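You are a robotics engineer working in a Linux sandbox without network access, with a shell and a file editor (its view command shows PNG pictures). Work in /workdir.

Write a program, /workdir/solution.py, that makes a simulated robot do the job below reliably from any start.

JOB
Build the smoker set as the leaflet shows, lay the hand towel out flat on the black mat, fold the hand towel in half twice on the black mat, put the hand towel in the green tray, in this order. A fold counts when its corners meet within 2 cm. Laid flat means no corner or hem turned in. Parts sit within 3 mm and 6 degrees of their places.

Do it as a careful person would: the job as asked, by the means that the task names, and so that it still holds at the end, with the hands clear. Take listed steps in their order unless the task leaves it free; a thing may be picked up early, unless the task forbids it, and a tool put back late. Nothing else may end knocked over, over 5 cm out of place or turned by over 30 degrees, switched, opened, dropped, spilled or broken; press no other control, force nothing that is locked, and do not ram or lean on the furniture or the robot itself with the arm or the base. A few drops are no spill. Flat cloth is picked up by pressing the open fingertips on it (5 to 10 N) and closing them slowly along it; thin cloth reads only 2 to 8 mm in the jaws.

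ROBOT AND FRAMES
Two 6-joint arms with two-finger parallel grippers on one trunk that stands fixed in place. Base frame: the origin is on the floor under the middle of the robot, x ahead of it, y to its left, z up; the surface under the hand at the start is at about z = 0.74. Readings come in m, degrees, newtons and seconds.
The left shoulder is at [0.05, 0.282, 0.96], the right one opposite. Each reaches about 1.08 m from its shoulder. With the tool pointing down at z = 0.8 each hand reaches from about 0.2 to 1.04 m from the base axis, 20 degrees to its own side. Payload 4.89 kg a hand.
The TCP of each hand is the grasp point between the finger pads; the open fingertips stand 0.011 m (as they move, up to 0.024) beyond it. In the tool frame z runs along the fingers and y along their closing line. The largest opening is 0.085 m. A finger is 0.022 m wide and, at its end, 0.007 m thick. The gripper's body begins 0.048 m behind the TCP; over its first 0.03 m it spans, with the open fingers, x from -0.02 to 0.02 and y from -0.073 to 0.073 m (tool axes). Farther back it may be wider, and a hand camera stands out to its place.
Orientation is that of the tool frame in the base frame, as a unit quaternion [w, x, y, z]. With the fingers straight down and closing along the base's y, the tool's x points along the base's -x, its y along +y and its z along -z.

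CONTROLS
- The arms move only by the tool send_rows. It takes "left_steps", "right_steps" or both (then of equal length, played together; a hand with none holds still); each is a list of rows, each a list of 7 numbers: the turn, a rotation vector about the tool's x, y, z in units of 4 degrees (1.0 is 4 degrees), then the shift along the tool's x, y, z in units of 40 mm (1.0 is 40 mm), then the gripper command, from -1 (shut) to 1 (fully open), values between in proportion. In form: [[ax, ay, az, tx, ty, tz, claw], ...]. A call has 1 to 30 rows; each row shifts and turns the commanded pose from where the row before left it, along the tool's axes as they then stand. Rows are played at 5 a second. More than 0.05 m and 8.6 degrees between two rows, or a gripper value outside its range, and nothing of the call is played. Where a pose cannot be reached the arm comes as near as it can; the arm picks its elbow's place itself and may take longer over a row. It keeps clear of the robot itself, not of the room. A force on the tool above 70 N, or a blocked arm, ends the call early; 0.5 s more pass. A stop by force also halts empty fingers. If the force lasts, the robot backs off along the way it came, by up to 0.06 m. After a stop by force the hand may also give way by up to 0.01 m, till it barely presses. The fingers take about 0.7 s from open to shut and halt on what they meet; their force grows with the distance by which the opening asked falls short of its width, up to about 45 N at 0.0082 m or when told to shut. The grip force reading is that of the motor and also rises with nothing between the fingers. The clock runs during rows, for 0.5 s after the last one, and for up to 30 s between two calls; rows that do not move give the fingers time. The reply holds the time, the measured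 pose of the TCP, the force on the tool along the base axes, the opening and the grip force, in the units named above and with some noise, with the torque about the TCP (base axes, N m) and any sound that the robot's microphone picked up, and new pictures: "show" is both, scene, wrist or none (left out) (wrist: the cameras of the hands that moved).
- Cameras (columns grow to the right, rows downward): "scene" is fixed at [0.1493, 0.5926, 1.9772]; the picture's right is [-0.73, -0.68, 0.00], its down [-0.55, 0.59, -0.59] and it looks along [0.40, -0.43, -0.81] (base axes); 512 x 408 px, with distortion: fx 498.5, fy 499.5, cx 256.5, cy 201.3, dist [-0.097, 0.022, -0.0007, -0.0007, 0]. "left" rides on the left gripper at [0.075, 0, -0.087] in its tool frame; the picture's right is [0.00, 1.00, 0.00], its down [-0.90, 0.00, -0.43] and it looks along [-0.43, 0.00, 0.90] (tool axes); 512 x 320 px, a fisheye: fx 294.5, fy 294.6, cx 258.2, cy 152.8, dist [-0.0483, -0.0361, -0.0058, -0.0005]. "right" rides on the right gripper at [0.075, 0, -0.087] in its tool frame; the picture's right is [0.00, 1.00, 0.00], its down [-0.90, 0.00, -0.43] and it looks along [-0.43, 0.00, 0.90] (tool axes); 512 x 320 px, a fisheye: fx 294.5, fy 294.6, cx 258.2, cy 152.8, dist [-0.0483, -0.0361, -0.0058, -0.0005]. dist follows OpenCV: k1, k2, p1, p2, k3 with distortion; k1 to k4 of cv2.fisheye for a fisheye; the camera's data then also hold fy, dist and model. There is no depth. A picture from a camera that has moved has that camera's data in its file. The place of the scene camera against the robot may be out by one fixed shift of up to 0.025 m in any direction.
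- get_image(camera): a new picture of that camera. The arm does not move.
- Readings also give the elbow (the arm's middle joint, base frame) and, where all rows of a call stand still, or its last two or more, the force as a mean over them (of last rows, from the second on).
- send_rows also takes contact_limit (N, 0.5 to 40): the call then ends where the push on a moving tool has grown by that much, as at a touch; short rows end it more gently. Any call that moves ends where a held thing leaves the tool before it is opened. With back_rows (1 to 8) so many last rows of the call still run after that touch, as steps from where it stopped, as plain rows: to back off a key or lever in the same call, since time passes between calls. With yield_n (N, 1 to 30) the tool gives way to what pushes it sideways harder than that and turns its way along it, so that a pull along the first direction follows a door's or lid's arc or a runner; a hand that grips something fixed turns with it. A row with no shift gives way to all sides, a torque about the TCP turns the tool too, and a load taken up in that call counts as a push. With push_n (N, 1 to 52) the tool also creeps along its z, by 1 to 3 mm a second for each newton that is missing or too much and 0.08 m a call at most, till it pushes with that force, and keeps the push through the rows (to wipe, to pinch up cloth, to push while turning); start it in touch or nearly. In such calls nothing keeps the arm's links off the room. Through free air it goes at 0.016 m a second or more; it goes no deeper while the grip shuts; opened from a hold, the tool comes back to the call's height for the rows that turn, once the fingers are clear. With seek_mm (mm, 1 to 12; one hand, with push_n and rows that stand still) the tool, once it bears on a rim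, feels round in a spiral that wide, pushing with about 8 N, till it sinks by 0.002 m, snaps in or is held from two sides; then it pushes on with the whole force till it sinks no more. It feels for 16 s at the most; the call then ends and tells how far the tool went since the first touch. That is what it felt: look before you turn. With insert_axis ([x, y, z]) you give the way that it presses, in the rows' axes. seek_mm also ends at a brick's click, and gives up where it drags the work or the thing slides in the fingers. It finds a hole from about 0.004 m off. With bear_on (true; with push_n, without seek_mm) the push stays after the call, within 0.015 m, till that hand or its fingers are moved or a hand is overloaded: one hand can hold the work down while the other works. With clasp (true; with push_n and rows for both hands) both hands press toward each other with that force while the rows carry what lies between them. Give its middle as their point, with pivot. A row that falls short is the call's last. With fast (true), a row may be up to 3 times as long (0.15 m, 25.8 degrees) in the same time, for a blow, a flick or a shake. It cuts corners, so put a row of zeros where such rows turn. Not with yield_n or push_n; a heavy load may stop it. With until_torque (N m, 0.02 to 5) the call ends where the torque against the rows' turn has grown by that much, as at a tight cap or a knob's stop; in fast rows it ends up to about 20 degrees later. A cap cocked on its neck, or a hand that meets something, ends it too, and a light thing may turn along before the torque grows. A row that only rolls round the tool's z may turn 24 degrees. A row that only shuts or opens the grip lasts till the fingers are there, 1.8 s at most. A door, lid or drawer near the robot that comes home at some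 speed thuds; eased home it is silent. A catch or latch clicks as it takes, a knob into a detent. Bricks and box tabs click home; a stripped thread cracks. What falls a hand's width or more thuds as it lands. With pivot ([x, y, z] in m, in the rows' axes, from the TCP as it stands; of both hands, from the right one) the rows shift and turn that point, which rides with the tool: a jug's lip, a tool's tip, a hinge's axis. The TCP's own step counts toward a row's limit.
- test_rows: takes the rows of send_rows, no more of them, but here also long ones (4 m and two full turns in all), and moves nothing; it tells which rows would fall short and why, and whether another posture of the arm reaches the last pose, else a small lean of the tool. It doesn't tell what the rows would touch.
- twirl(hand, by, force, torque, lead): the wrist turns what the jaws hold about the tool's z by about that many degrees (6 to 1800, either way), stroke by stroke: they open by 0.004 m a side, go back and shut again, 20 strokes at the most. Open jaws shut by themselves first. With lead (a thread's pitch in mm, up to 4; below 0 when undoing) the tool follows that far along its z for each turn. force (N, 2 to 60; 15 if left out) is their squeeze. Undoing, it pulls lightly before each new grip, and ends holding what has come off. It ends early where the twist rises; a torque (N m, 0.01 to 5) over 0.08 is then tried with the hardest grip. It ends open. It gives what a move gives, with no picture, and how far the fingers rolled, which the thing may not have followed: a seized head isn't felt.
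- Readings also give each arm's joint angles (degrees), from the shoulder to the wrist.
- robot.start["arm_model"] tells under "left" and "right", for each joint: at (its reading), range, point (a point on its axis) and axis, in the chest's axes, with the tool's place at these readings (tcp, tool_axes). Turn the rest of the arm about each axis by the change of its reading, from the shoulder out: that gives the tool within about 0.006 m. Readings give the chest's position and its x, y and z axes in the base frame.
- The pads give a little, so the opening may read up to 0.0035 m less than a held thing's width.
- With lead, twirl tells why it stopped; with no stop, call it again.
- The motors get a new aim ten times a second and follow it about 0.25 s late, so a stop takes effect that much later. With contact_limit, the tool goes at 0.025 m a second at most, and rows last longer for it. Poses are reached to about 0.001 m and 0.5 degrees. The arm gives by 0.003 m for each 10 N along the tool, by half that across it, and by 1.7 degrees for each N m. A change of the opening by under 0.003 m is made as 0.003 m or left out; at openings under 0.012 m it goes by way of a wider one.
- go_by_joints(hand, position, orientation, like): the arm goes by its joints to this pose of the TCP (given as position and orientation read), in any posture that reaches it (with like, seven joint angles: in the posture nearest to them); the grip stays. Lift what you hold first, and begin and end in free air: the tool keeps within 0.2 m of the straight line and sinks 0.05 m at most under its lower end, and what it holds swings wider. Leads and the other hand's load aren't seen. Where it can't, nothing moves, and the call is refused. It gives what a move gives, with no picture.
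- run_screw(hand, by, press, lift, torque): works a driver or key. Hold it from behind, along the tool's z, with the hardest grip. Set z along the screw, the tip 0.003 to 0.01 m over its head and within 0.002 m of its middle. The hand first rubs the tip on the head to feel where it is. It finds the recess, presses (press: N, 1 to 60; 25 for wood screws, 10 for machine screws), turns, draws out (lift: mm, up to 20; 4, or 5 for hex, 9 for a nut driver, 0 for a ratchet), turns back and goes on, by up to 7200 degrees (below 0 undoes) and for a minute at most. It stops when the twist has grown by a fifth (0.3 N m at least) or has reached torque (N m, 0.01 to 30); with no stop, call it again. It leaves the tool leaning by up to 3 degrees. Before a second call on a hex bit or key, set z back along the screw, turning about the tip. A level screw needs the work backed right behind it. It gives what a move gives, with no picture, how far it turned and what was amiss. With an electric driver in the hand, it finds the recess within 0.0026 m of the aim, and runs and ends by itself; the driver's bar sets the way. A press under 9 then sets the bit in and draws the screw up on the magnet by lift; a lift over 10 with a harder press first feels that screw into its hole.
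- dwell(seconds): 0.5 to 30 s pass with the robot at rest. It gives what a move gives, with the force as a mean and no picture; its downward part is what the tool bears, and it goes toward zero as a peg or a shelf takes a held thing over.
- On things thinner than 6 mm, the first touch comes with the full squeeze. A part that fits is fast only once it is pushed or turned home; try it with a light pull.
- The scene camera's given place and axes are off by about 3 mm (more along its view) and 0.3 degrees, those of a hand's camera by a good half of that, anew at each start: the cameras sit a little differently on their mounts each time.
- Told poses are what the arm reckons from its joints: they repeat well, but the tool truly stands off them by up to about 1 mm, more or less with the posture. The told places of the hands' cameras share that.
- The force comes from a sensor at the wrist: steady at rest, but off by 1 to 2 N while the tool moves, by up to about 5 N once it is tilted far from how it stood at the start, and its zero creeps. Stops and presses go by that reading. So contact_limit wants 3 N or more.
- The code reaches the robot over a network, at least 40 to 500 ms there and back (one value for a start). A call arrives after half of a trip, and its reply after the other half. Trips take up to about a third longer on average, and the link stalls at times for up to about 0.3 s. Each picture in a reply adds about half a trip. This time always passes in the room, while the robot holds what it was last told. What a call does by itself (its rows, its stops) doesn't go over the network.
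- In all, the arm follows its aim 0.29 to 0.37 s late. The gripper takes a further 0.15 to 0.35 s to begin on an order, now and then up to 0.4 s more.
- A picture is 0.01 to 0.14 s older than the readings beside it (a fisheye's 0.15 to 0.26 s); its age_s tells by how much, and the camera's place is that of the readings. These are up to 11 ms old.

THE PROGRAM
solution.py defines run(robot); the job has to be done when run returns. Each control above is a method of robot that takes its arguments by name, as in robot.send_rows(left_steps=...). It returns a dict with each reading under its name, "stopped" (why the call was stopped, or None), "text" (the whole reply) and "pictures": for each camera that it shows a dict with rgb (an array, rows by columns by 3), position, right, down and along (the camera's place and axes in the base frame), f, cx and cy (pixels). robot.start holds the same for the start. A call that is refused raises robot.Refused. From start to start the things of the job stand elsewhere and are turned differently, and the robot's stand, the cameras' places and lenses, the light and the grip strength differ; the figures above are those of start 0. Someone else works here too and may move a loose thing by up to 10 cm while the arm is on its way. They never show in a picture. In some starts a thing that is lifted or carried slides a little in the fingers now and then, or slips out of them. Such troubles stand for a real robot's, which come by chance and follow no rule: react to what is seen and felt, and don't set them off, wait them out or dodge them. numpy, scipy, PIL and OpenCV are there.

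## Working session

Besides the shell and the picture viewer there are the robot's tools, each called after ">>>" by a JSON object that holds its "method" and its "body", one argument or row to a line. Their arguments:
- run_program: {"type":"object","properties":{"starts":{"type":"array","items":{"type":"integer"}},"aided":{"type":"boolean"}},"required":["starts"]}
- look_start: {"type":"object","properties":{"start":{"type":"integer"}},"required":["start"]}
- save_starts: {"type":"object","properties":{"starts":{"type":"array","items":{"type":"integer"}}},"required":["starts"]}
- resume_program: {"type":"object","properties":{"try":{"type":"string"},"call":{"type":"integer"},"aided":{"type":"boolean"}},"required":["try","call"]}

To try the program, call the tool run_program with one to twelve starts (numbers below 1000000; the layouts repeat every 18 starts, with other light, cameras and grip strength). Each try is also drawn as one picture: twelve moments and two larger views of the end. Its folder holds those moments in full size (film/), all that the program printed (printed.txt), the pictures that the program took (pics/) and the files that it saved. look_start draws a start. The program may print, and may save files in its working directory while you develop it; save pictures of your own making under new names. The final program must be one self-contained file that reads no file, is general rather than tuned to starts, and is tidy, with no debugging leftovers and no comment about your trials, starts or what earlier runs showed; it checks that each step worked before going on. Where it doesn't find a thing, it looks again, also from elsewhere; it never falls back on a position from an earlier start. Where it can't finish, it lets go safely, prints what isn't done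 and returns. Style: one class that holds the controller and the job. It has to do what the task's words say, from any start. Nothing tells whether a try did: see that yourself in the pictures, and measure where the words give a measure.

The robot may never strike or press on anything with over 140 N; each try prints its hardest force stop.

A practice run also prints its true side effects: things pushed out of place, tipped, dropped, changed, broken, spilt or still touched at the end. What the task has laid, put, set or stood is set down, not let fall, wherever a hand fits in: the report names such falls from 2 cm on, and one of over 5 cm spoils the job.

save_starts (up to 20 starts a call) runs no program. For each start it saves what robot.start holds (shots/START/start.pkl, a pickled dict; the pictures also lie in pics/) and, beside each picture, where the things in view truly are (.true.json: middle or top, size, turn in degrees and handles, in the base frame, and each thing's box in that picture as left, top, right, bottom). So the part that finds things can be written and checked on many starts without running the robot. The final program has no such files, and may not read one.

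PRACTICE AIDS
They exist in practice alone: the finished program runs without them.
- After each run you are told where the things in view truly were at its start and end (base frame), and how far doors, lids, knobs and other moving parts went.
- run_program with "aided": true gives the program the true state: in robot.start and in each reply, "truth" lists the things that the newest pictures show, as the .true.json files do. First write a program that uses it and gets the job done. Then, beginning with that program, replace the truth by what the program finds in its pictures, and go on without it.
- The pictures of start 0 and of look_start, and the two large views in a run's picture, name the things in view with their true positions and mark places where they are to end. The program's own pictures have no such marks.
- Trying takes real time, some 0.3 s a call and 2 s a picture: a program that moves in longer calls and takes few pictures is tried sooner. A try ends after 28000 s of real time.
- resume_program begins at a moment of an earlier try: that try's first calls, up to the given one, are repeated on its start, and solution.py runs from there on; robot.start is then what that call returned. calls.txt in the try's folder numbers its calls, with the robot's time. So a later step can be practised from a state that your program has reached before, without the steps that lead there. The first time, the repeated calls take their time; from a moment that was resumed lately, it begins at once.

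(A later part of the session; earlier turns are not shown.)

```bash
cd /workdir; ls; cat build.sh; wc -l src/*
```

```text
__pycache__
build.sh
dev.py
lib.py
main.py
pics
runs
shots
solution.py
src
src_v1
src_v2
src_v3
src_v4
src_v5
start0
tools
view
#!/bin/bash
cd /workdir; cat src/*.py > main.py
  215 src/00_head.py
  155 src/10_motion.py
  314 src/20_vision.py
  392 src/30_parts.py
  517 src/40_towel.py
    3 src/90_tail.py
 1596 total
```

```bash
cd /workdir; cat src/00_head* src/10_motion*
```

```text
"""Builds the smoker set, then spreads the hand towel, folds it twice and puts it in the tray."""
import functools
import itertools

import cv2
import numpy as np
from scipy import ndimage
from scipy.optimize import least_squares
from scipy.spatial.transform import Rotation

HANDS = ("left", "right")
SIDE = {"left": 1, "right": -1}
OTHER = {"left": "right", "right": "left"}
UP = np.array([0.0, 0.0, 1.0])
FINGERS_DOWN = np.diag([-1.0, 1.0, -1.0])
CAMERA_AT = np.array([0.075, 0.0, -0.087])
OPEN = 0.085
UPPER_ARM, FOREARM = 0.425, 0.392
FULL_STRETCH = 0.809
FULL_ROLL = 168
TABLE = 0.74

MAT = np.array([0.336, 0.356])
MAT_THICKNESS = 0.002
TRAY = np.array([0.195, 0.195])
TRAY_HEIGHT = 0.02
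TRAY_WALL = 0.005
TRAY_FLOOR = 0.002
TOWEL = 0.277
LAY_BITE = (0.03, 0.006, 0.0, (0, 0))
FOLD_BITE = (0.042, 0.007, 1.0)
STAND_HEIGHT = 0.27
BOARD = np.array([0.236, 0.09])
BOARD_TOP = 0.015
RECESS_SPACING = 0.0811
STONE = 0.024
STONE_DROP = 0.0195
TIN_PLAIN_SIDE = 133

# The parts in the leaflet's order. "rims" and "feet" are circles (radius, height) that show all round, and on the
# camera's side only. The fingertips go down to the height "tips", where the part is "width" across. A part's foot
# ends at the height "seat" over the foot of the thing that it goes "on". One that isn't round has a "period" of turn.
PARTS = {
    "coaster": dict(radius=0.0295, height=0.016, width=0.059, tips=0.0105, on="board", seat=0.008,
                    rims=((0.0293, 0.016), (0.0267, 0.016)), feet=((0.029, 0.0005),)),
    "glass": dict(radius=0.031, height=0.08, width=0.061, tips=0.055, on="coaster", seat=0.004,
                  rims=((0.0313, 0.08), (0.0285, 0.08)), feet=()),
    "stone": dict(radius=0.017, height=STONE, width=STONE, tips=0.0185, on="glass", seat=0.012, period=90),
    "top": dict(radius=0.036, height=0.038, width=0.045, tips=0.022, on="glass", seat=0.072,
                rims=((0.0134, 0.037), (0.0223, 0.038), (0.036, 0.017)), feet=((0.0365, 0.0085),)),
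    "basket": dict(radius=0.0165, height=0.023, width=0.032, tips=0.014, on="top", seat=0.026,
                   rims=((0.0168, 0.023), (0.0145, 0.023)), feet=((0.012, 0.0005),)),
    "lid": dict(radius=0.0225, height=0.034, width=0.044, tips=0.005, on="top", seat=0.038,
                rims=((0.022, 0.018), (0.009, 0.0315)), feet=((0.0225, 0.0005),)),
    "tin": dict(radius=0.022, height=0.047, width=0.043, tips=0.028, on="board", seat=0.008, period=360,
                rims=((0.0211, 0.047),), feet=((0.0204, 0.0005), (0.021, 0.038))),
    "dish": dict(radius=0.025, height=0.028, width=0.049, tips=0.016, on="board", seat=0.008,
                 rims=((0.0226, 0.0275), (0.0249, 0.027)), feet=((0.0206, 0.0005),)),
}
SEARCH_ORDER = ("board", "glass", "top", "dish", "coaster", "tin", "basket", "lid", "stone")


def unit(vector):
    return np.asarray(vector, float) / (np.linalg.norm(vector, axis=-1, keepdims=True) + 1e-12)


def heading(degrees):
    return np.array([np.cos(np.radians(degrees)), np.sin(np.radians(degrees))])


def bearing(vector):
    return np.degrees(np.arctan2(vector[1], vector[0]))


def wrap(degrees, period=360.0):
    return (degrees + period / 2) % period - period / 2


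def at(xy, z):
    """Points with the given plan positions and height."""
    xy = np.asarray(xy, float)[..., :2]
    return np.concatenate([xy, np.broadcast_to(np.asarray(z, float)[..., None], xy.shape[:-1] + (1,))], -1)


def turn(axis, degrees):
    return Rotation.from_rotvec(unit(axis) * np.radians(degrees)).as_matrix()


def axes(yaw):
    """Rows: the plan directions ahead and to the left of a frame turned by yaw."""
    return np.array([heading(yaw), heading(yaw + 90)])


def downward(yaw=0.0, lean=0.0, toward=0.0):
    """Tool axes with the fingers down, turned by yaw, their tips leaning toward a bearing."""
    return turn(at(heading(toward - 90), 0), lean) @ turn(UP, yaw) @ FINGERS_DOWN


def tip_length(gap):
    """How far the fingertips stand beyond the TCP at an opening."""
    return np.sqrt(0.0575 ** 2 - (gap / 2 - 0.0055) ** 2) - 0.033


def project(picture, points):
    offset = np.asarray(points, float) - picture["position"]
    x, y, z = (offset @ np.asarray(picture[name]) for name in ("right", "down", "along"))
    k = picture["dist"]
    radius = np.hypot(x, y) + 1e-12
    angle = np.minimum(np.arctan2(radius, z), 1.25)
    if picture["model"] == "fisheye":
        a2 = angle ** 2
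        scale = angle * (1 + a2 * (k[0] + a2 * (k[1] + a2 * (k[2] + a2 * k[3])))) / radius
    else:
        slope = np.tan(np.minimum(angle, 0.95))
        scale = slope * (1 + slope ** 2 * (k[0] + slope ** 2 * (k[1] + slope ** 2 * k[4]))) / radius
    return np.stack([picture["f"] * x * scale + picture["cx"], picture["fy"] * y * scale + picture["cy"]], -1)


def sample(image, pixels):
    """Image values at pixel positions of any shape; zero outside the image."""
    flat = np.asarray(pixels, np.float32).reshape(-1, 2)
    count = len(flat)
    table = np.zeros((-(-count // 1024) * 1024, 2), np.float32)
    table[:count] = flat
    values = cv2.remap(image, table.reshape(-1, 1024, 2), None, cv2.INTER_LINEAR)
    return values.reshape((-1,) + image.shape[2:])[:count].reshape(pixels.shape[:-1] + image.shape[2:])


def plan_grid(centre, half, pitch, yaw=0.0):
    """Plan positions of a raster round a centre; its rows run ahead, its columns to the left."""
    ahead, left = (np.arange(-round(h / pitch), round(h / pitch) + 1) * pitch for h in np.broadcast_to(half, 2))
    return np.asarray(centre)[:2] + np.stack(np.meshgrid(ahead, left, indexing="ij"), -1) @ axes(yaw)


def within(points, centre, yaw, size, margin=0.0):
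    """Whether plan points lie in a rectangle."""
    local = (np.asarray(points)[..., :2] - centre) @ axes(yaw).T
    return np.all(np.abs(local) <= np.asarray(size) / 2 + margin, -1)


def disc(radius):
    size = 2 * int(round(radius)) + 1
    return cv2.getStructuringElement(cv2.MORPH_ELLIPSE, (size, size))


def rectangle_edges(size, z, count=14, part=0.9):
    """Edge samples along the sides of a level rectangle: each a point, a tangent and the side it shows to."""
    edges = np.zeros((4, count, 3, 3))
    for side, (axis, sign) in zip(edges, itertools.product((0, 1), (-1, 1))):
        side[:, 0, axis] = sign * size[axis] / 2
        side[:, 0, 1 - axis] = np.linspace(-part, part, count) * size[1 - axis] / 2
        side[:, 0, 2] = z
        side[:, 1, 1 - axis] = 1
    return edges.reshape(-1, 3, 3)


def circle_edges(radius, z, centre=(0.0, 0.0), foot=False, count=36):
    """Edge samples round a level circle; a foot shows only to its outside."""
    radial = heading(np.arange(count) * 360 / count).T
    return np.stack([at(radial * radius + centre, z), at(radial[:, ::-1] * [-1, 1], 0), at(radial * foot, 0)], 1)


def edges_of(name):
    """The edge samples of the board or a part, from the middle of its foot."""
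    if name == "board":
        recesses = ((-RECESS_SPACING, 0.02225), (0.0, 0.0305), (RECESS_SPACING, 0.02225))
        return np.concatenate([rectangle_edges(BOARD, BOARD_TOP)]
                              + [circle_edges(radius, BOARD_TOP, (along, 0)) for along, radius in recesses])
    if name == "stone":
        top, foot = (rectangle_edges((STONE - 0.0005,) * 2, z, 9, 0.75) for z in (STONE - 0.0005, 0.0005))
        foot[:, 2, :2] = np.sign(foot[:, 0, :2]) * (1 - foot[:, 1, :2])
        return np.concatenate([top, foot])
    return np.concatenate([circle_edges(*rim) for rim in PARTS[name]["rims"]]
                          + [circle_edges(*foot, foot=True) for foot in PARTS[name]["feet"]])


def height_of(name):
    return {"tray": TRAY_HEIGHT, "board": BOARD_TOP}.get(name) or PARTS[name]["height"]


def finger_points(gap):
    """Points on the outside of the fingers, in the tool frame."""
    tip = tip_length(gap)
    levels = [(tip, 0.011, gap / 2), (tip, 0.011, gap / 2 + 0.007), (tip - 0.015, 0.011, gap / 2 + 0.009),
              (tip - 0.03, 0.012, gap / 2 + 0.018), (tip - 0.045, 0.016, gap / 2 + 0.031),
              (-0.05, 0.02, gap / 2 + 0.032)]
    return np.array([(sx * x, sy * y, z) for z, x, y in levels for sx in (-1, 0, 1) for sy in (-1, 1)])


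def hand_points(gap):
    """Points on the outside of a hand and its camera, in the tool frame."""
    knuckles = list(itertools.product((-0.02, 0.02), (-0.073, -0.035, 0, 0.035, 0.073), (-0.05, -0.08)))
    body = [circle_edges(radius, z, count=24)[:, 0] for radius, z in ((0.054, -0.08), (0.054, -0.14), (0.054, -0.2), (0.06, -0.26))]
    camera = CAMERA_AT + list(itertools.product((-0.022, 0.022), (-0.022, 0, 0.022), (-0.022, 0.022)))
    return np.concatenate([finger_points(gap), knuckles, *body, camera])


class Job:
    """Controls the two arms and does the whole job."""

    def __init__(self, robot):
        self.robot = robot
        self.state = robot.start
        self.gap = {hand: OPEN for hand in HANDS}
        self.mount = {hand: np.zeros(3) for hand in HANDS}
        self.wood_tint = {}
        self.table = TABLE
        self.mat = self.mat_yaw = None
        self.table_near = self.table_left = None
        self.places = {}
        self.seated = []
        self.load = np.zeros((0, 3))
        self.stands = None
        self.random = np.random.default_rng(0)

    # ------------------------------------------------------------------ moving

    def pose(self, hand):
        w, x, y, z = self.state[hand + "_orientation"]
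        return np.array(self.state[hand + "_position"]), Rotation.from_quat([x, y, z, w]).as_matrix()

    def opening(self, hand):
        return self.state[hand + "_finger_gap"]

    @staticmethod
    def shoulder(hand):
        return np.array([0.06, 0.42 * SIDE[hand], 0.96])

    def wrist(self, hand, position, frame):
        """The three wrist joints, from the tool's side on, and the level direction across the arm's plane."""
        last = position - 0.242 * frame[:, 2]
        out = last - self.shoulder(hand)
        swing = bearing(out) + SIDE[hand] * np.degrees(np.arcsin(min(1, 0.133 / np.hypot(*out[:2]))))
        across = at(heading(swing + 90), 0)
        middle = last - 0.1 * unit(np.cross(frame[:, 2], across))
        return last, middle, middle + 0.133 * SIDE[hand] * across, across

    def posture(self, hand, position, frame):
        """For a pose of the tool, how far upper arm and forearm must stretch, and the last joint's angle."""
        *_, first, across = self.wrist(hand, position, frame)
        return np.linalg.norm(first - self.shoulder(hand)), bearing((across @ frame[:, 1], -across @ frame[:, 0]))

    def arm_balls(self, hand, position, frame, *_):
        """Balls (x, y, z, radius) that cover an arm and its hand."""
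        last, middle, first, across = self.wrist(hand, position, frame)
        shoulder, inward = self.shoulder(hand), -0.138 * SIDE[hand] * across
        stretch, line = np.linalg.norm(first - shoulder), unit(first - shoulder)
        along = min(UPPER_ARM, (UPPER_ARM ** 2 - FOREARM ** 2 + stretch ** 2) / (2 * stretch))
        elbow = shoulder + along * line + np.sqrt(UPPER_ARM ** 2 - along ** 2) * np.cross(line, across)
        tool = position + np.array([(0, 0, 0), (0, 0, -0.08), (0, 0.05, -0.05), (0, -0.05, -0.05), CAMERA_AT]) @ frame.T
        links = ((shoulder + inward, elbow + inward, 0.066), (elbow + inward, elbow, 0.06), (elbow, first, 0.045),
                 (first - inward / 7, middle, 0.045), (middle, last, 0.045), (last - 0.02 * frame[:, 2], tool[1], 0.05),
                 (tool[2], tool[3], 0.025), (tool[0], tool[1], 0.02), (tool[4], tool[1], 0.03))
        return np.concatenate([np.linspace([*start, radius], [*end, radius], 9) for start, end, radius in links])

    def arms_apart(self, poses):
        """The least distance between the arms, with the hands at {hand: (position, axes)} or where they are."""
        left, right = (self.arm_balls(hand, *(poses.get(hand) or self.pose(hand))) for hand in HANDS)
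        return (np.linalg.norm(left[:, None, :3] - right[:, :3], axis=-1) - left[:, None, 3] - right[:, 3]).min()

    def room_along(self, ways):
        return min(self.arms_apart(dict(zip(ways, poses))) for poses in zip(*ways.values()))

    def reaches(self, hand, position, frame, *_):
        """Whether the arm gets to a pose with some bend left in its elbow and some turn in its wrist."""
        stretch, roll = self.posture(hand, position, frame)
        return stretch < FULL_STRETCH and abs(roll) < FULL_ROLL

    def within_reach(self, hand, point, frame, beyond=0.0):
        """The pose with a point so far along the fingers, leaned outward and rolled back as little as the arm needs."""
        outward = at(heading(bearing(point - self.shoulder(hand)) - 90), 0)
        for lean in range(0, 62, 2):
            leaned = turn(outward, lean) @ frame
            position = point - beyond * leaned[:, 2]
            stretch, roll = self.posture(hand, position, leaned)
            if stretch < FULL_STRETCH:
                break
        return position, leaned @ turn(UP, roll - np.clip(roll, -FULL_ROLL, FULL_ROLL))

    def turning(self, hand, start, goal):
        """The tilt and the roll from one pose to another; the roll goes the way round that the wrist's range allows."""
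        relative = start[1].T @ goal[1]
        tilt = Rotation.align_vectors([relative[:, 2]], [UP])[0]
        roll = bearing(tilt.inv().apply(relative[:, 0]))
        expected = self.posture(hand, *start[:2])[1] - self.posture(hand, *goal[:2])[1]
        return tilt.as_rotvec(), expected + wrap(roll - expected)

    def waypoints(self, legs, step, starts=None):
        """One (position, axes, gap) a row for each hand that the legs name."""
        hands = [hand for hand in HANDS if any(hand in leg for leg in legs)]
        now = {hand: (*(starts[hand] if starts else self.pose(hand)), self.gap[hand]) for hand in hands}
        ways = {hand: [] for hand in hands}
        for leg in legs:
            goal, turns, count = {}, {}, leg.get("rows", 1)
            for hand, old in now.items():
                asked = (*leg.get(hand, ()), None, None, None)
                goal[hand] = tuple(o if a is None else a for o, a in zip(old, asked))
                tilt, roll = turns[hand] = self.turning(hand, old, goal[hand])
                count = max(count, np.linalg.norm(goal[hand][0] - old[0]) / leg.get("step", step),
                            np.hypot(np.degrees(np.linalg.norm(tilt)), roll) / 8)
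            count = int(np.ceil(count - 1e-6))
            for hand, old in now.items():
                tilt, roll = turns[hand]
                for part in np.arange(1, count + 1) / count:
                    ways[hand].append((old[0] + (goal[hand][0] - old[0]) * part,
                                       old[1] @ Rotation.from_rotvec(tilt * part).as_matrix() @ turn(UP, roll * part),
                                       old[2] + (goal[hand][2] - old[2]) * part))
            now = goal
        return ways

    @staticmethod
    def rows(start, way):
        rows = []
        for (position, frame, *_), (ahead, turned, gap) in zip([start] + way, way):
            spin = np.degrees(Rotation.from_matrix(frame.T @ turned).as_rotvec()) / 4
            shift = frame.T @ (ahead - position) / 0.04
            rows.append([float(v) for v in (*spin, *shift, np.clip(2 * gap / OPEN - 1, -1, 1))])
        return rows

    def move(self, *legs, step=0.04, **options):
        """Plays legs, each {hand: (position, axes, gap)} with None for 'as it is'. True if the hands got there."""
        ways = self.waypoints(legs, step)
        if self.room_along(ways) < min(0.025, self.arms_apart({}) - 0.002):
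            return False
        rows = {hand: self.rows(self.pose(hand), way) for hand, way in ways.items()}
        count = len(next(iter(ways.values())))
        for first in range(0, count, 30):
            steps = {hand + "_steps": rows[hand][first:first + 30] for hand in ways}
            self.state = self.robot.send_rows(**steps, **options)
            aims = {hand: way[:first + 30][-1] for hand, way in ways.items()}
            self.gap.update({hand: aim[2] for hand, aim in aims.items()})
            if self.state["stopped"] or any(np.linalg.norm(aim[0] - self.pose(hand)[0]) > 0.025 for hand, aim in aims.items()):
                return False
        return True

    def travel(self, goals, height=0.24, step=0.04, rests=1):
        """Takes hands to {hand: (position, axes, gap)}: up, across at the least clear level over a height, and down."""
        for level in self.table + np.arange(height, 0.38, 0.015):
            rise, cross = {}, {}
            for hand, (position, frame, *gap) in goals.items():
                start, held = self.pose(hand)
                rise[hand] = self.within_reach(hand, at(start, max(start[2], level)), held)
                cross[hand] = (*self.within_reach(hand, at(position, max(position[2], level)), frame), *gap)
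            ways = self.waypoints([cross], 0.02, rise).values()
            if all(self.hand_clearance(*pose) > 0.012 for way in ways for pose in way):
                break
        return self.move(rise, cross, goals, {"rows": rests}, step=step)

    @staticmethod
    def yaw_of(frame):
        """The turn of a downward tool about the vertical."""
        upright = Rotation.align_vectors([-UP], [frame[:, 2]])[0].as_matrix() @ frame
        return bearing(-upright[:, 0])

    def rest(self, *hands):
        """Parks hands high at their own sides, out of the other's way."""
        goals = {hand: (np.array([0.5, SIDE[hand] * max(0.42, SIDE[hand] * self.mat[1] + 0.4), self.table + 0.3]),
                        downward(), OPEN) for hand in hands}
        goals = {hand: goal for hand, goal in goals.items() if np.linalg.norm(goal[0] - self.pose(hand)[0]) > 0.02}
        if goals and not self.travel(goals):
            for hand in [*goals, *goals]:
                self.travel({hand: goals[hand]})

    def approach(self, goals, height, rests=1):
        """Travels with empty hands; if that fails, goes again by way of the parking places."""
        if self.travel(goals, height, rests=rests):
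            return True
        self.rest(*HANDS)
        return self.travel(goals, height, rests=rests)
```

```bash
cd /workdir; cat src/20_vision*
```

```text
    # ------------------------------------------------------------------ seeing

    def develop(self, camera, raw):
        """Adds to a picture what the finders need: colours, gradients and the pixels clear of the fingers."""
        picture = {**raw, **{k: np.array(raw[k], float) for k in ("position", "right", "down", "along")}}
        picture["camera"] = camera
        colour = cv2.GaussianBlur(np.asarray(raw["rgb"]).astype(np.float32), (0, 0), 0.7)
        clear = np.zeros(colour.shape[:2], np.uint8)
        clear[3:-3, 3:-3] = 1
        if camera in HANDS:
            position, frame = picture["tool"] = self.pose(camera)
            picture["position"] += frame @ self.mount[camera]
            gap = self.opening(camera)
            inside = [(0.011, gap / 2, tip_length(gap) - 0.038), (0.02, 0.3 * gap + 0.003, -0.055)]
            finger = np.concatenate([finger_points(gap)[1::2], inside])
            for side in (-1, 1):
                pixels = project(picture, position + finger * [1, side, 1] @ frame.T)
                cv2.fillConvexPoly(clear, cv2.convexHull(pixels.astype(np.int32)), 0)
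            clear = cv2.erode(clear, disc(4))
            clear[3:7, 7:-7] = clear[7, 7:-7]
        picture["colour"] = colour
        picture["clear"] = clear.astype(np.float32)
        level = np.log(colour + 12)
        picture["slopes"] = [cv2.Sobel(level, cv2.CV_32F, dx, 1 - dx, scale=1 / 8) for dx in (1, 0)]
        return picture

    def snap(self, camera):
        return self.develop(camera, self.robot.get_image(camera=camera)["pictures"][camera])

    def view_pose(self, hand, target, distance, yaw=0.0, slant=16.5, tilt=0.0):
        """A pose from which the hand's camera sees a point, its sight slanted that far from the fingers' way."""
        sight = turn([0, 1, 0], -slant) @ UP
        outward = at(heading(bearing(target - self.shoulder(hand)) - 90), 0)
        for lean in range(0, 62, 2):
            frame = turn(outward, lean) @ downward(yaw, tilt, yaw)
            position = target - frame @ (sight * distance + CAMERA_AT)
            if self.posture(hand, position, frame)[0] < FULL_STRETCH:
                break
        return position, frame, OPEN

    def look(self, views, height=0.24):
        """Takes hands to their viewing poses and returns their pictures."""
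        self.approach(views, height, 2)
        return [self.snap(hand) for hand in views]

    def close_look(self, target, yaw=0.0, distance=0.17, slant=16.5, hand="right", tilt=0.0):
        """A hand's picture of a point, from as near and from as near that yaw as there is room."""
        options = itertools.product((0, 0.03, 0.06, 0.1, 0.15, 0.2), (0, 30, -30, 60, -60, 90, -90))
        for farther, swing in sorted(options, key=lambda option: option[0] + abs(option[1]) / 600):
            pose = self.view_pose(hand, target, distance + farther, yaw + swing, slant, tilt)
            if self.reaches(hand, *pose) and self.hand_clearance(*pose) > 0.015:
                break
        return self.look({hand: pose}, 0.125)[0]

    @staticmethod
    def rectify(picture, grid, z):
        """The colours of a level raster as a picture shows them, and where it shows them."""
        pixels = project(picture, at(grid, z))
        return sample(picture["colour"], pixels), sample(picture["clear"], pixels) > 0.99

    @staticmethod
    def tints(colour):
        """Brightness, red against blue, and green against both, as logarithms."""
        red, green, blue = np.moveaxis(np.log(colour + 4), -1, 0)
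        return green, red - blue, 2 * green - red - blue

    @staticmethod
    def edge_strength(picture, edges):
        """For edge samples, how well an edge of the picture runs along each, and whether it is in view."""
        points, tangents, sides = np.moveaxis(edges, -2, 0)
        pixels = project(picture, points)
        along = unit(project(picture, points + 0.001 * tangents) - pixels)
        dx, dy = (sample(slope, pixels) for slope in picture["slopes"])
        across = np.linalg.norm(dx * along[..., 1:] - dy * along[..., :1], axis=-1)
        astray = np.linalg.norm(dx * along[..., :1] + dy * along[..., 1:], axis=-1)
        sight = unit(picture["position"] - points)
        seen = (sample(picture["clear"], pixels) > 0.99) & ((sight * sides).sum(-1) >= 0.12 * sides.any(-1))
        return (across - astray) / (across + astray + 0.08) * seen, seen

    def edge_score(self, pictures, edges, places, frames):
        """How well edge samples fit the pictures when they are put at each place with each set of axes."""
        placed = edges @ np.swapaxes(frames, -1, -2)[..., None, :, :] + places[..., None, None, :] * [[1], [0], [0]]
        results = [self.edge_strength(picture, placed) for picture in pictures]
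        seen = sum(result[1].sum(-1) for result in results)
        return sum(result[0].sum(-1) for result in results) / np.maximum(seen, 0.5 * len(edges))

    def outline_score(self, pictures, edges, poses):
        """The edge score of a level thing at each (x, y, z, yaw)."""
        frames = Rotation.from_rotvec(np.radians(poses[:, 3:]) * UP).as_matrix()
        return self.edge_score(pictures, edges, poses[:, :3], frames)

    def fit_outline(self, pictures, edges, pose, steps, rounds=3, span=3):
        return self.climb(lambda poses: self.outline_score(pictures, edges, poses), pose, steps, rounds, span)

    @staticmethod
    def edge_field(pictures, grid, z):
        """The edges that the pictures agree on in a level raster, as complex numbers of twice their direction."""
        field, weight = 0, 0
        for picture in pictures:
            pixels = project(picture, at(grid, z))
            ahead, left = np.gradient(np.log(sample(picture["colour"], pixels) + 12), axis=(0, 1))
            doubled = ((ahead + 1j * left) ** 2).sum(-1)
            size = np.sqrt(np.abs(doubled)) + 1e-6
            seen = cv2.erode(sample(picture["clear"], pixels), disc(1)) > 0.99
            field, weight = field + seen * doubled / size / (size + 0.08), weight + seen
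        return field / np.maximum(weight, 1.5)

    def likely_poses(self, fields, grid, edges, yaws, count):
        """The (x, y, z, yaw) at which a level outline best matches edge fields, given by height."""
        pitch = np.linalg.norm(grid[1, 0] - grid[0, 0])
        edges = edges[~edges[:, 2].any(-1)]
        reach = int(np.linalg.norm(edges[:, 0, :2], axis=1).max() / pitch) + 2
        matches = np.zeros((len(yaws),) + grid.shape[:2], np.float32)
        for match, yaw in zip(matches, yaws):
            for z in np.unique(edges[:, 0, 2]):
                level = edges[edges[:, 0, 2] == z][:, :2, :2] @ axes(yaw)
                cells = tuple((level[:, 0] / pitch).round().astype(int).T + reach)
                kernel = np.zeros((2 * reach + 1,) * 2, complex)
                np.add.at(kernel, cells, -(level[:, 1] @ [1, 1j]) ** 2)
                for part in (np.real, np.imag):
                    match += cv2.filter2D(part(fields(z)).astype(np.float32), -1, part(kernel).astype(np.float32),
                                          borderType=cv2.BORDER_CONSTANT)
        best = matches.max(0)
        peaks = np.argwhere(best == ndimage.maximum_filter(best, 9))
        peaks = peaks[np.argsort(-best[tuple(peaks.T)])[:count]]
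        return [np.array([*grid[a, b], self.table, yaws[matches[:, a, b].argmax()]]) for a, b in peaks]

    @staticmethod
    def climb(score, start, steps, rounds, span=3):
        """Maximises a score on ever finer rasters round a start. Returns the place and its score."""
        best = np.array(start, float)
        offsets = np.array(list(itertools.product(*[range(-span, span + 1) if s else [0] for s in steps])))
        for count in range(rounds):
            tried = best + offsets * np.asarray(steps) / 2 ** count
            values = score(tried)
            best = tried[np.argmax(values)]
        return best, values.max()

    def on_mat(self, ahead, left):
        return self.mat + np.array([ahead, left]) @ axes(self.mat_yaw)

    def in_mat_frame(self, points):
        return (np.asarray(points)[..., :2] - self.mat) @ axes(self.mat_yaw).T

    def find_mat(self, pictures):
        """Finds the dark mat on the lighter table. Returns its (x, y, z, yaw), or None."""
        grid = plan_grid([0.75, 0.1], (0.55, 1.1), 0.01)
        darkness, weight = np.zeros((2,) + grid.shape[:2], np.float32)
        for picture in pictures:
            colour, seen = self.rectify(picture, grid, self.table)
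            light = self.tints(colour)[0]
            if seen.sum() > 200:
                trust = 1.0 if picture["camera"] in HANDS else 0.4
                darkness += trust * seen * np.clip((np.percentile(light[seen], 75) - light - 0.5) * 4, -1, 1)
                weight += trust * seen
        darkness /= np.maximum(weight, 1)
        patch = plan_grid([0, 0], 0.3, 0.01)
        found = []
        for yaw in range(-40, 41, 5):
            inside = within(patch, 0, yaw, MAT, -0.005)
            border = within(patch, 0, yaw, MAT, 0.03) & ~within(patch, 0, yaw, MAT, 0.005)
            kernel = (inside / inside.sum() - border / border.sum()).astype(np.float32)
            match = cv2.filter2D(darkness, -1, kernel, borderType=cv2.BORDER_CONSTANT)
            found.append((match.max(), *grid[np.unravel_index(match.argmax(), match.shape)], yaw))
        match, x, y, yaw = max(found)
        if match < 0.7:
            return None
        close = [picture for picture in pictures if picture["camera"] in HANDS]
        edges = rectangle_edges(MAT, MAT_THICKNESS)
        return self.fit_outline(close, edges, (x, y, self.table, yaw), (0.003, 0.003, 0, 1), 3, 5)[0]

    def find_tray(self, pictures):
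        """Finds the green tray. Returns its (x, y, z, yaw), or None."""
        grid = plan_grid(self.mat, (0.5, 0.8), 0.005)
        green, weight = np.zeros((2,) + grid.shape[:2], np.float32)
        for picture in pictures:
            colour, seen = self.rectify(picture, grid, self.table + TRAY_HEIGHT / 2)
            green += seen * np.where(self.tints(colour)[2] > 0.55, 1, -1)
            weight += seen
        green /= np.maximum(weight, 1)
        patch = plan_grid([0, 0], 0.17, 0.005)
        found = []
        for yaw in range(-45, 45, 5):
            inside = within(patch, 0, yaw, TRAY)
            border = within(patch, 0, yaw, TRAY, 0.02) & ~inside
            rim = inside & ~within(patch, 0, yaw, TRAY, -0.015)
            kernel = (0.5 * inside / inside.sum() + 0.5 * rim / rim.sum() - border / border.sum()).astype(np.float32)
            match = cv2.filter2D(green, -1, kernel, borderType=cv2.BORDER_CONSTANT)
            found.append((match.max(), *grid[np.unravel_index(match.argmax(), match.shape)], yaw))
        match, x, y, yaw = max(found)
        if match < 0.6:
            return None
        edges = rectangle_edges(TRAY - 0.002, TRAY_HEIGHT, part=0.8)
        return self.fit_outline(pictures, edges, (x, y, self.table, yaw), (0.002, 0.002, 0, 1), 2)[0]

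    def on_table(self, points, margin=0.0):
        local = self.in_mat_frame(points)
        return (local[..., 0] > self.table_near + margin) & (local[..., 1] < self.table_left - margin)

    def find_table_edges(self, pictures):
        """The table's near edge and left end in the mat's frame: where it turns dark beyond the mat."""
        edges = []
        for axis, sign, span, across in ((0, -1, (0.176, 0.4), (-0.17, 0.17)), (1, 1, (0.25, 0.8), (-0.17, 0.3))):
            out = sign * np.arange(*span, 0.002)
            local = np.stack(np.meshgrid(out, np.linspace(*across, 40), indexing="ij"), -1)
            grid = self.mat + (local[..., ::-1] if axis else local) @ axes(self.mat_yaw)
            drops = []
            for picture in pictures:
                colour, seen = self.rectify(picture, grid, self.table)
                red = np.log(colour[..., 0] + 4)
                drops.append(np.ma.array(red[:-4] - red[4:], mask=~(seen[:-4] & seen[4:])))
            drops = np.ma.concatenate(drops, 1)
            drop = np.ma.median(drops, 1).filled(0) * (drops.count(1) > 10)
            edges.append(out[drop.argmax() + 2] if drop.max() > 0.25 else out[-1])
        self.table_near, self.table_left = edges

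    def pale_things(self, pictures, grid, z):
        """Where all pictures that show a point of a level raster see cloth or card, and where any shows it."""
        pale, shown = np.ones(grid.shape[:2], bool), np.zeros(grid.shape[:2], bool)
        top = plan_grid(self.mat, (0.3, 0.7), 0.005, self.mat_yaw)
        top = top[self.on_table(top, 0.005) & ~within(top, self.mat, self.mat_yaw, MAT, 0.005)]
        over_mat = within(grid, self.mat, self.mat_yaw, MAT, -0.005)
        for picture in pictures:
            colour, seen = self.rectify(picture, top, self.table)
            light, warmth, green = self.tints(colour[seen])
            tint = self.wood_tint.get(picture["camera"], 0.5)
            wood = (warmth > tint - 0.2) & (np.abs(green) < 0.25)
            if wood.sum() > 60:
                level, tint = np.median(light[wood]), np.median(warmth[wood])
                self.wood_tint.setdefault(picture["camera"], tint)
            else:
                level = np.percentile(self.tints(picture["colour"])[0], 90) - 0.35
            colour, seen = self.rectify(picture, grid, z)
            light, warmth, green = self.tints(colour)
            white = (warmth > tint - 0.65) & (warmth < tint - 0.17) & (light > level - 0.45) & (np.abs(green) < 0.3)
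            pale &= np.where(over_mat, light > level - 0.2, white) | ~seen
            shown |= seen
        for name in self.places.keys() - {"tray"}:
            pale &= self.beside(grid, name) > 0.006
        return pale & shown, shown

    def find_stands(self, pictures):
        """For each strip of the table, how far ahead the foot of a standing card is (in the mat's frame)."""
        grid = plan_grid(self.on_mat(0.25, -0.2), (0.25, 0.8), 0.004, self.mat_yaw)
        local = self.in_mat_frame(grid)
        pale = self.pale_things(pictures, grid, self.table)[0] & self.on_table(grid, 0.01)
        pale = cv2.morphologyEx(pale.astype(np.uint8), cv2.MORPH_OPEN, disc(1))
        labels, count = ndimage.label(cv2.morphologyEx(pale, cv2.MORPH_CLOSE, disc(3)))
        feet = np.full(grid.shape[1], 9.0)
        for label in range(1, count + 1):
            card = labels == label
            if card.sum() * 0.004 ** 2 > 0.006 and local[card][:, 0].max() > 0.25:
                feet = np.minimum(feet, np.where(card, local[..., 0], 9.0).min(0))
        feet = ndimage.maximum_filter1d(ndimage.minimum_filter1d(feet, 21), 21)
        self.stands = local[0, :, 1], ndimage.minimum_filter1d(feet, 3)

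    def behind_stands(self, points):
        """How far plan points lie beyond the foot of a standing card."""
        local = self.in_mat_frame(points)
        strips, feet = self.stands
        return local[..., 0] - feet[np.clip(np.searchsorted(strips, local[..., 1]), 0, len(feet) - 1)]

    def clearance(self, points, skip=()):
        """The least distance of some points from the standing cards, the tray, the board and the parts."""
        gaps = [np.ones(1)]
        if self.stands is not None:
            height = points[:, 2] - self.table
            gaps.append(np.maximum(0.59 * height - 0.81 * self.behind_stands(points), height - STAND_HEIGHT))
        for name, place in self.places.items():
            if name not in skip:
                aside = self.beside(points, name)
                if name == "tray":
                    aside = np.maximum(aside, -aside - TRAY_WALL)
                gaps.append(np.maximum(aside, points[:, 2] - place[2] - height_of(name)))
        return min(gap.min() for gap in gaps)

    def beside(self, points, name):
        """How far plan points lie outside the tray, the board or a part."""
        place = self.places[name]
        local = (np.asarray(points)[..., :2] - place[:2]) @ axes(place[3]).T
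        if name in PARTS:
            return np.linalg.norm(local, axis=-1) - PARTS[name]["radius"]
        return (np.abs(local) - (TRAY if name == "tray" else BOARD) / 2).max(-1)

    def hand_clearance(self, position, frame, gap, skip=()):
        return self.clearance(position + np.concatenate([hand_points(gap), self.load]) @ frame.T, skip)

    def survey(self):
        """Finds the mat, the table's edges, the standing cards, the tray, the board and the parts."""
        pictures = [self.develop(camera, raw) for camera, raw in self.state["pictures"].items()]
        mat = self.find_mat(pictures)
        for shift in (0.0, 0.25, -0.25):
            if mat is None:
                targets = {hand: at([0.68, shift + 0.25 * SIDE[hand]], self.table) for hand in HANDS}
                pictures += self.look({hand: self.view_pose(hand, targets[hand], 0.5) for hand in HANDS})
                mat = self.find_mat(pictures)
        if mat is None:
            raise RuntimeError("the black mat was not found")
        self.mat, self.mat_yaw = mat[:2], mat[3]
        pictures = [picture for picture in pictures if picture["camera"] in HANDS]
        stops = (((-0.1, 0.14), (-0.09, -0.27)), ((-0.06, 0.36), (-0.09, -0.5)),
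                 ((0.15, 0.34), (0.11, -0.5)), ((0.12, 0.14), (0.11, -0.27)))
        for spots in stops:
            pictures += self.look({hand: self.view_pose(hand, at(self.on_mat(*spot), self.table), distance)
                                   for hand, spot, distance in zip(HANDS, spots, (0.43, 0.38))})
        self.find_table_edges(pictures)
        left, right = ([picture for picture in pictures if picture["camera"] == hand] for hand in HANDS)
        self.find_things(right, ["board"])
        self.find_stands(pictures)
        self.find_things(right, PARTS)
        tray = self.find_tray(left)
        if tray is not None:
            self.places["tray"] = tray
```

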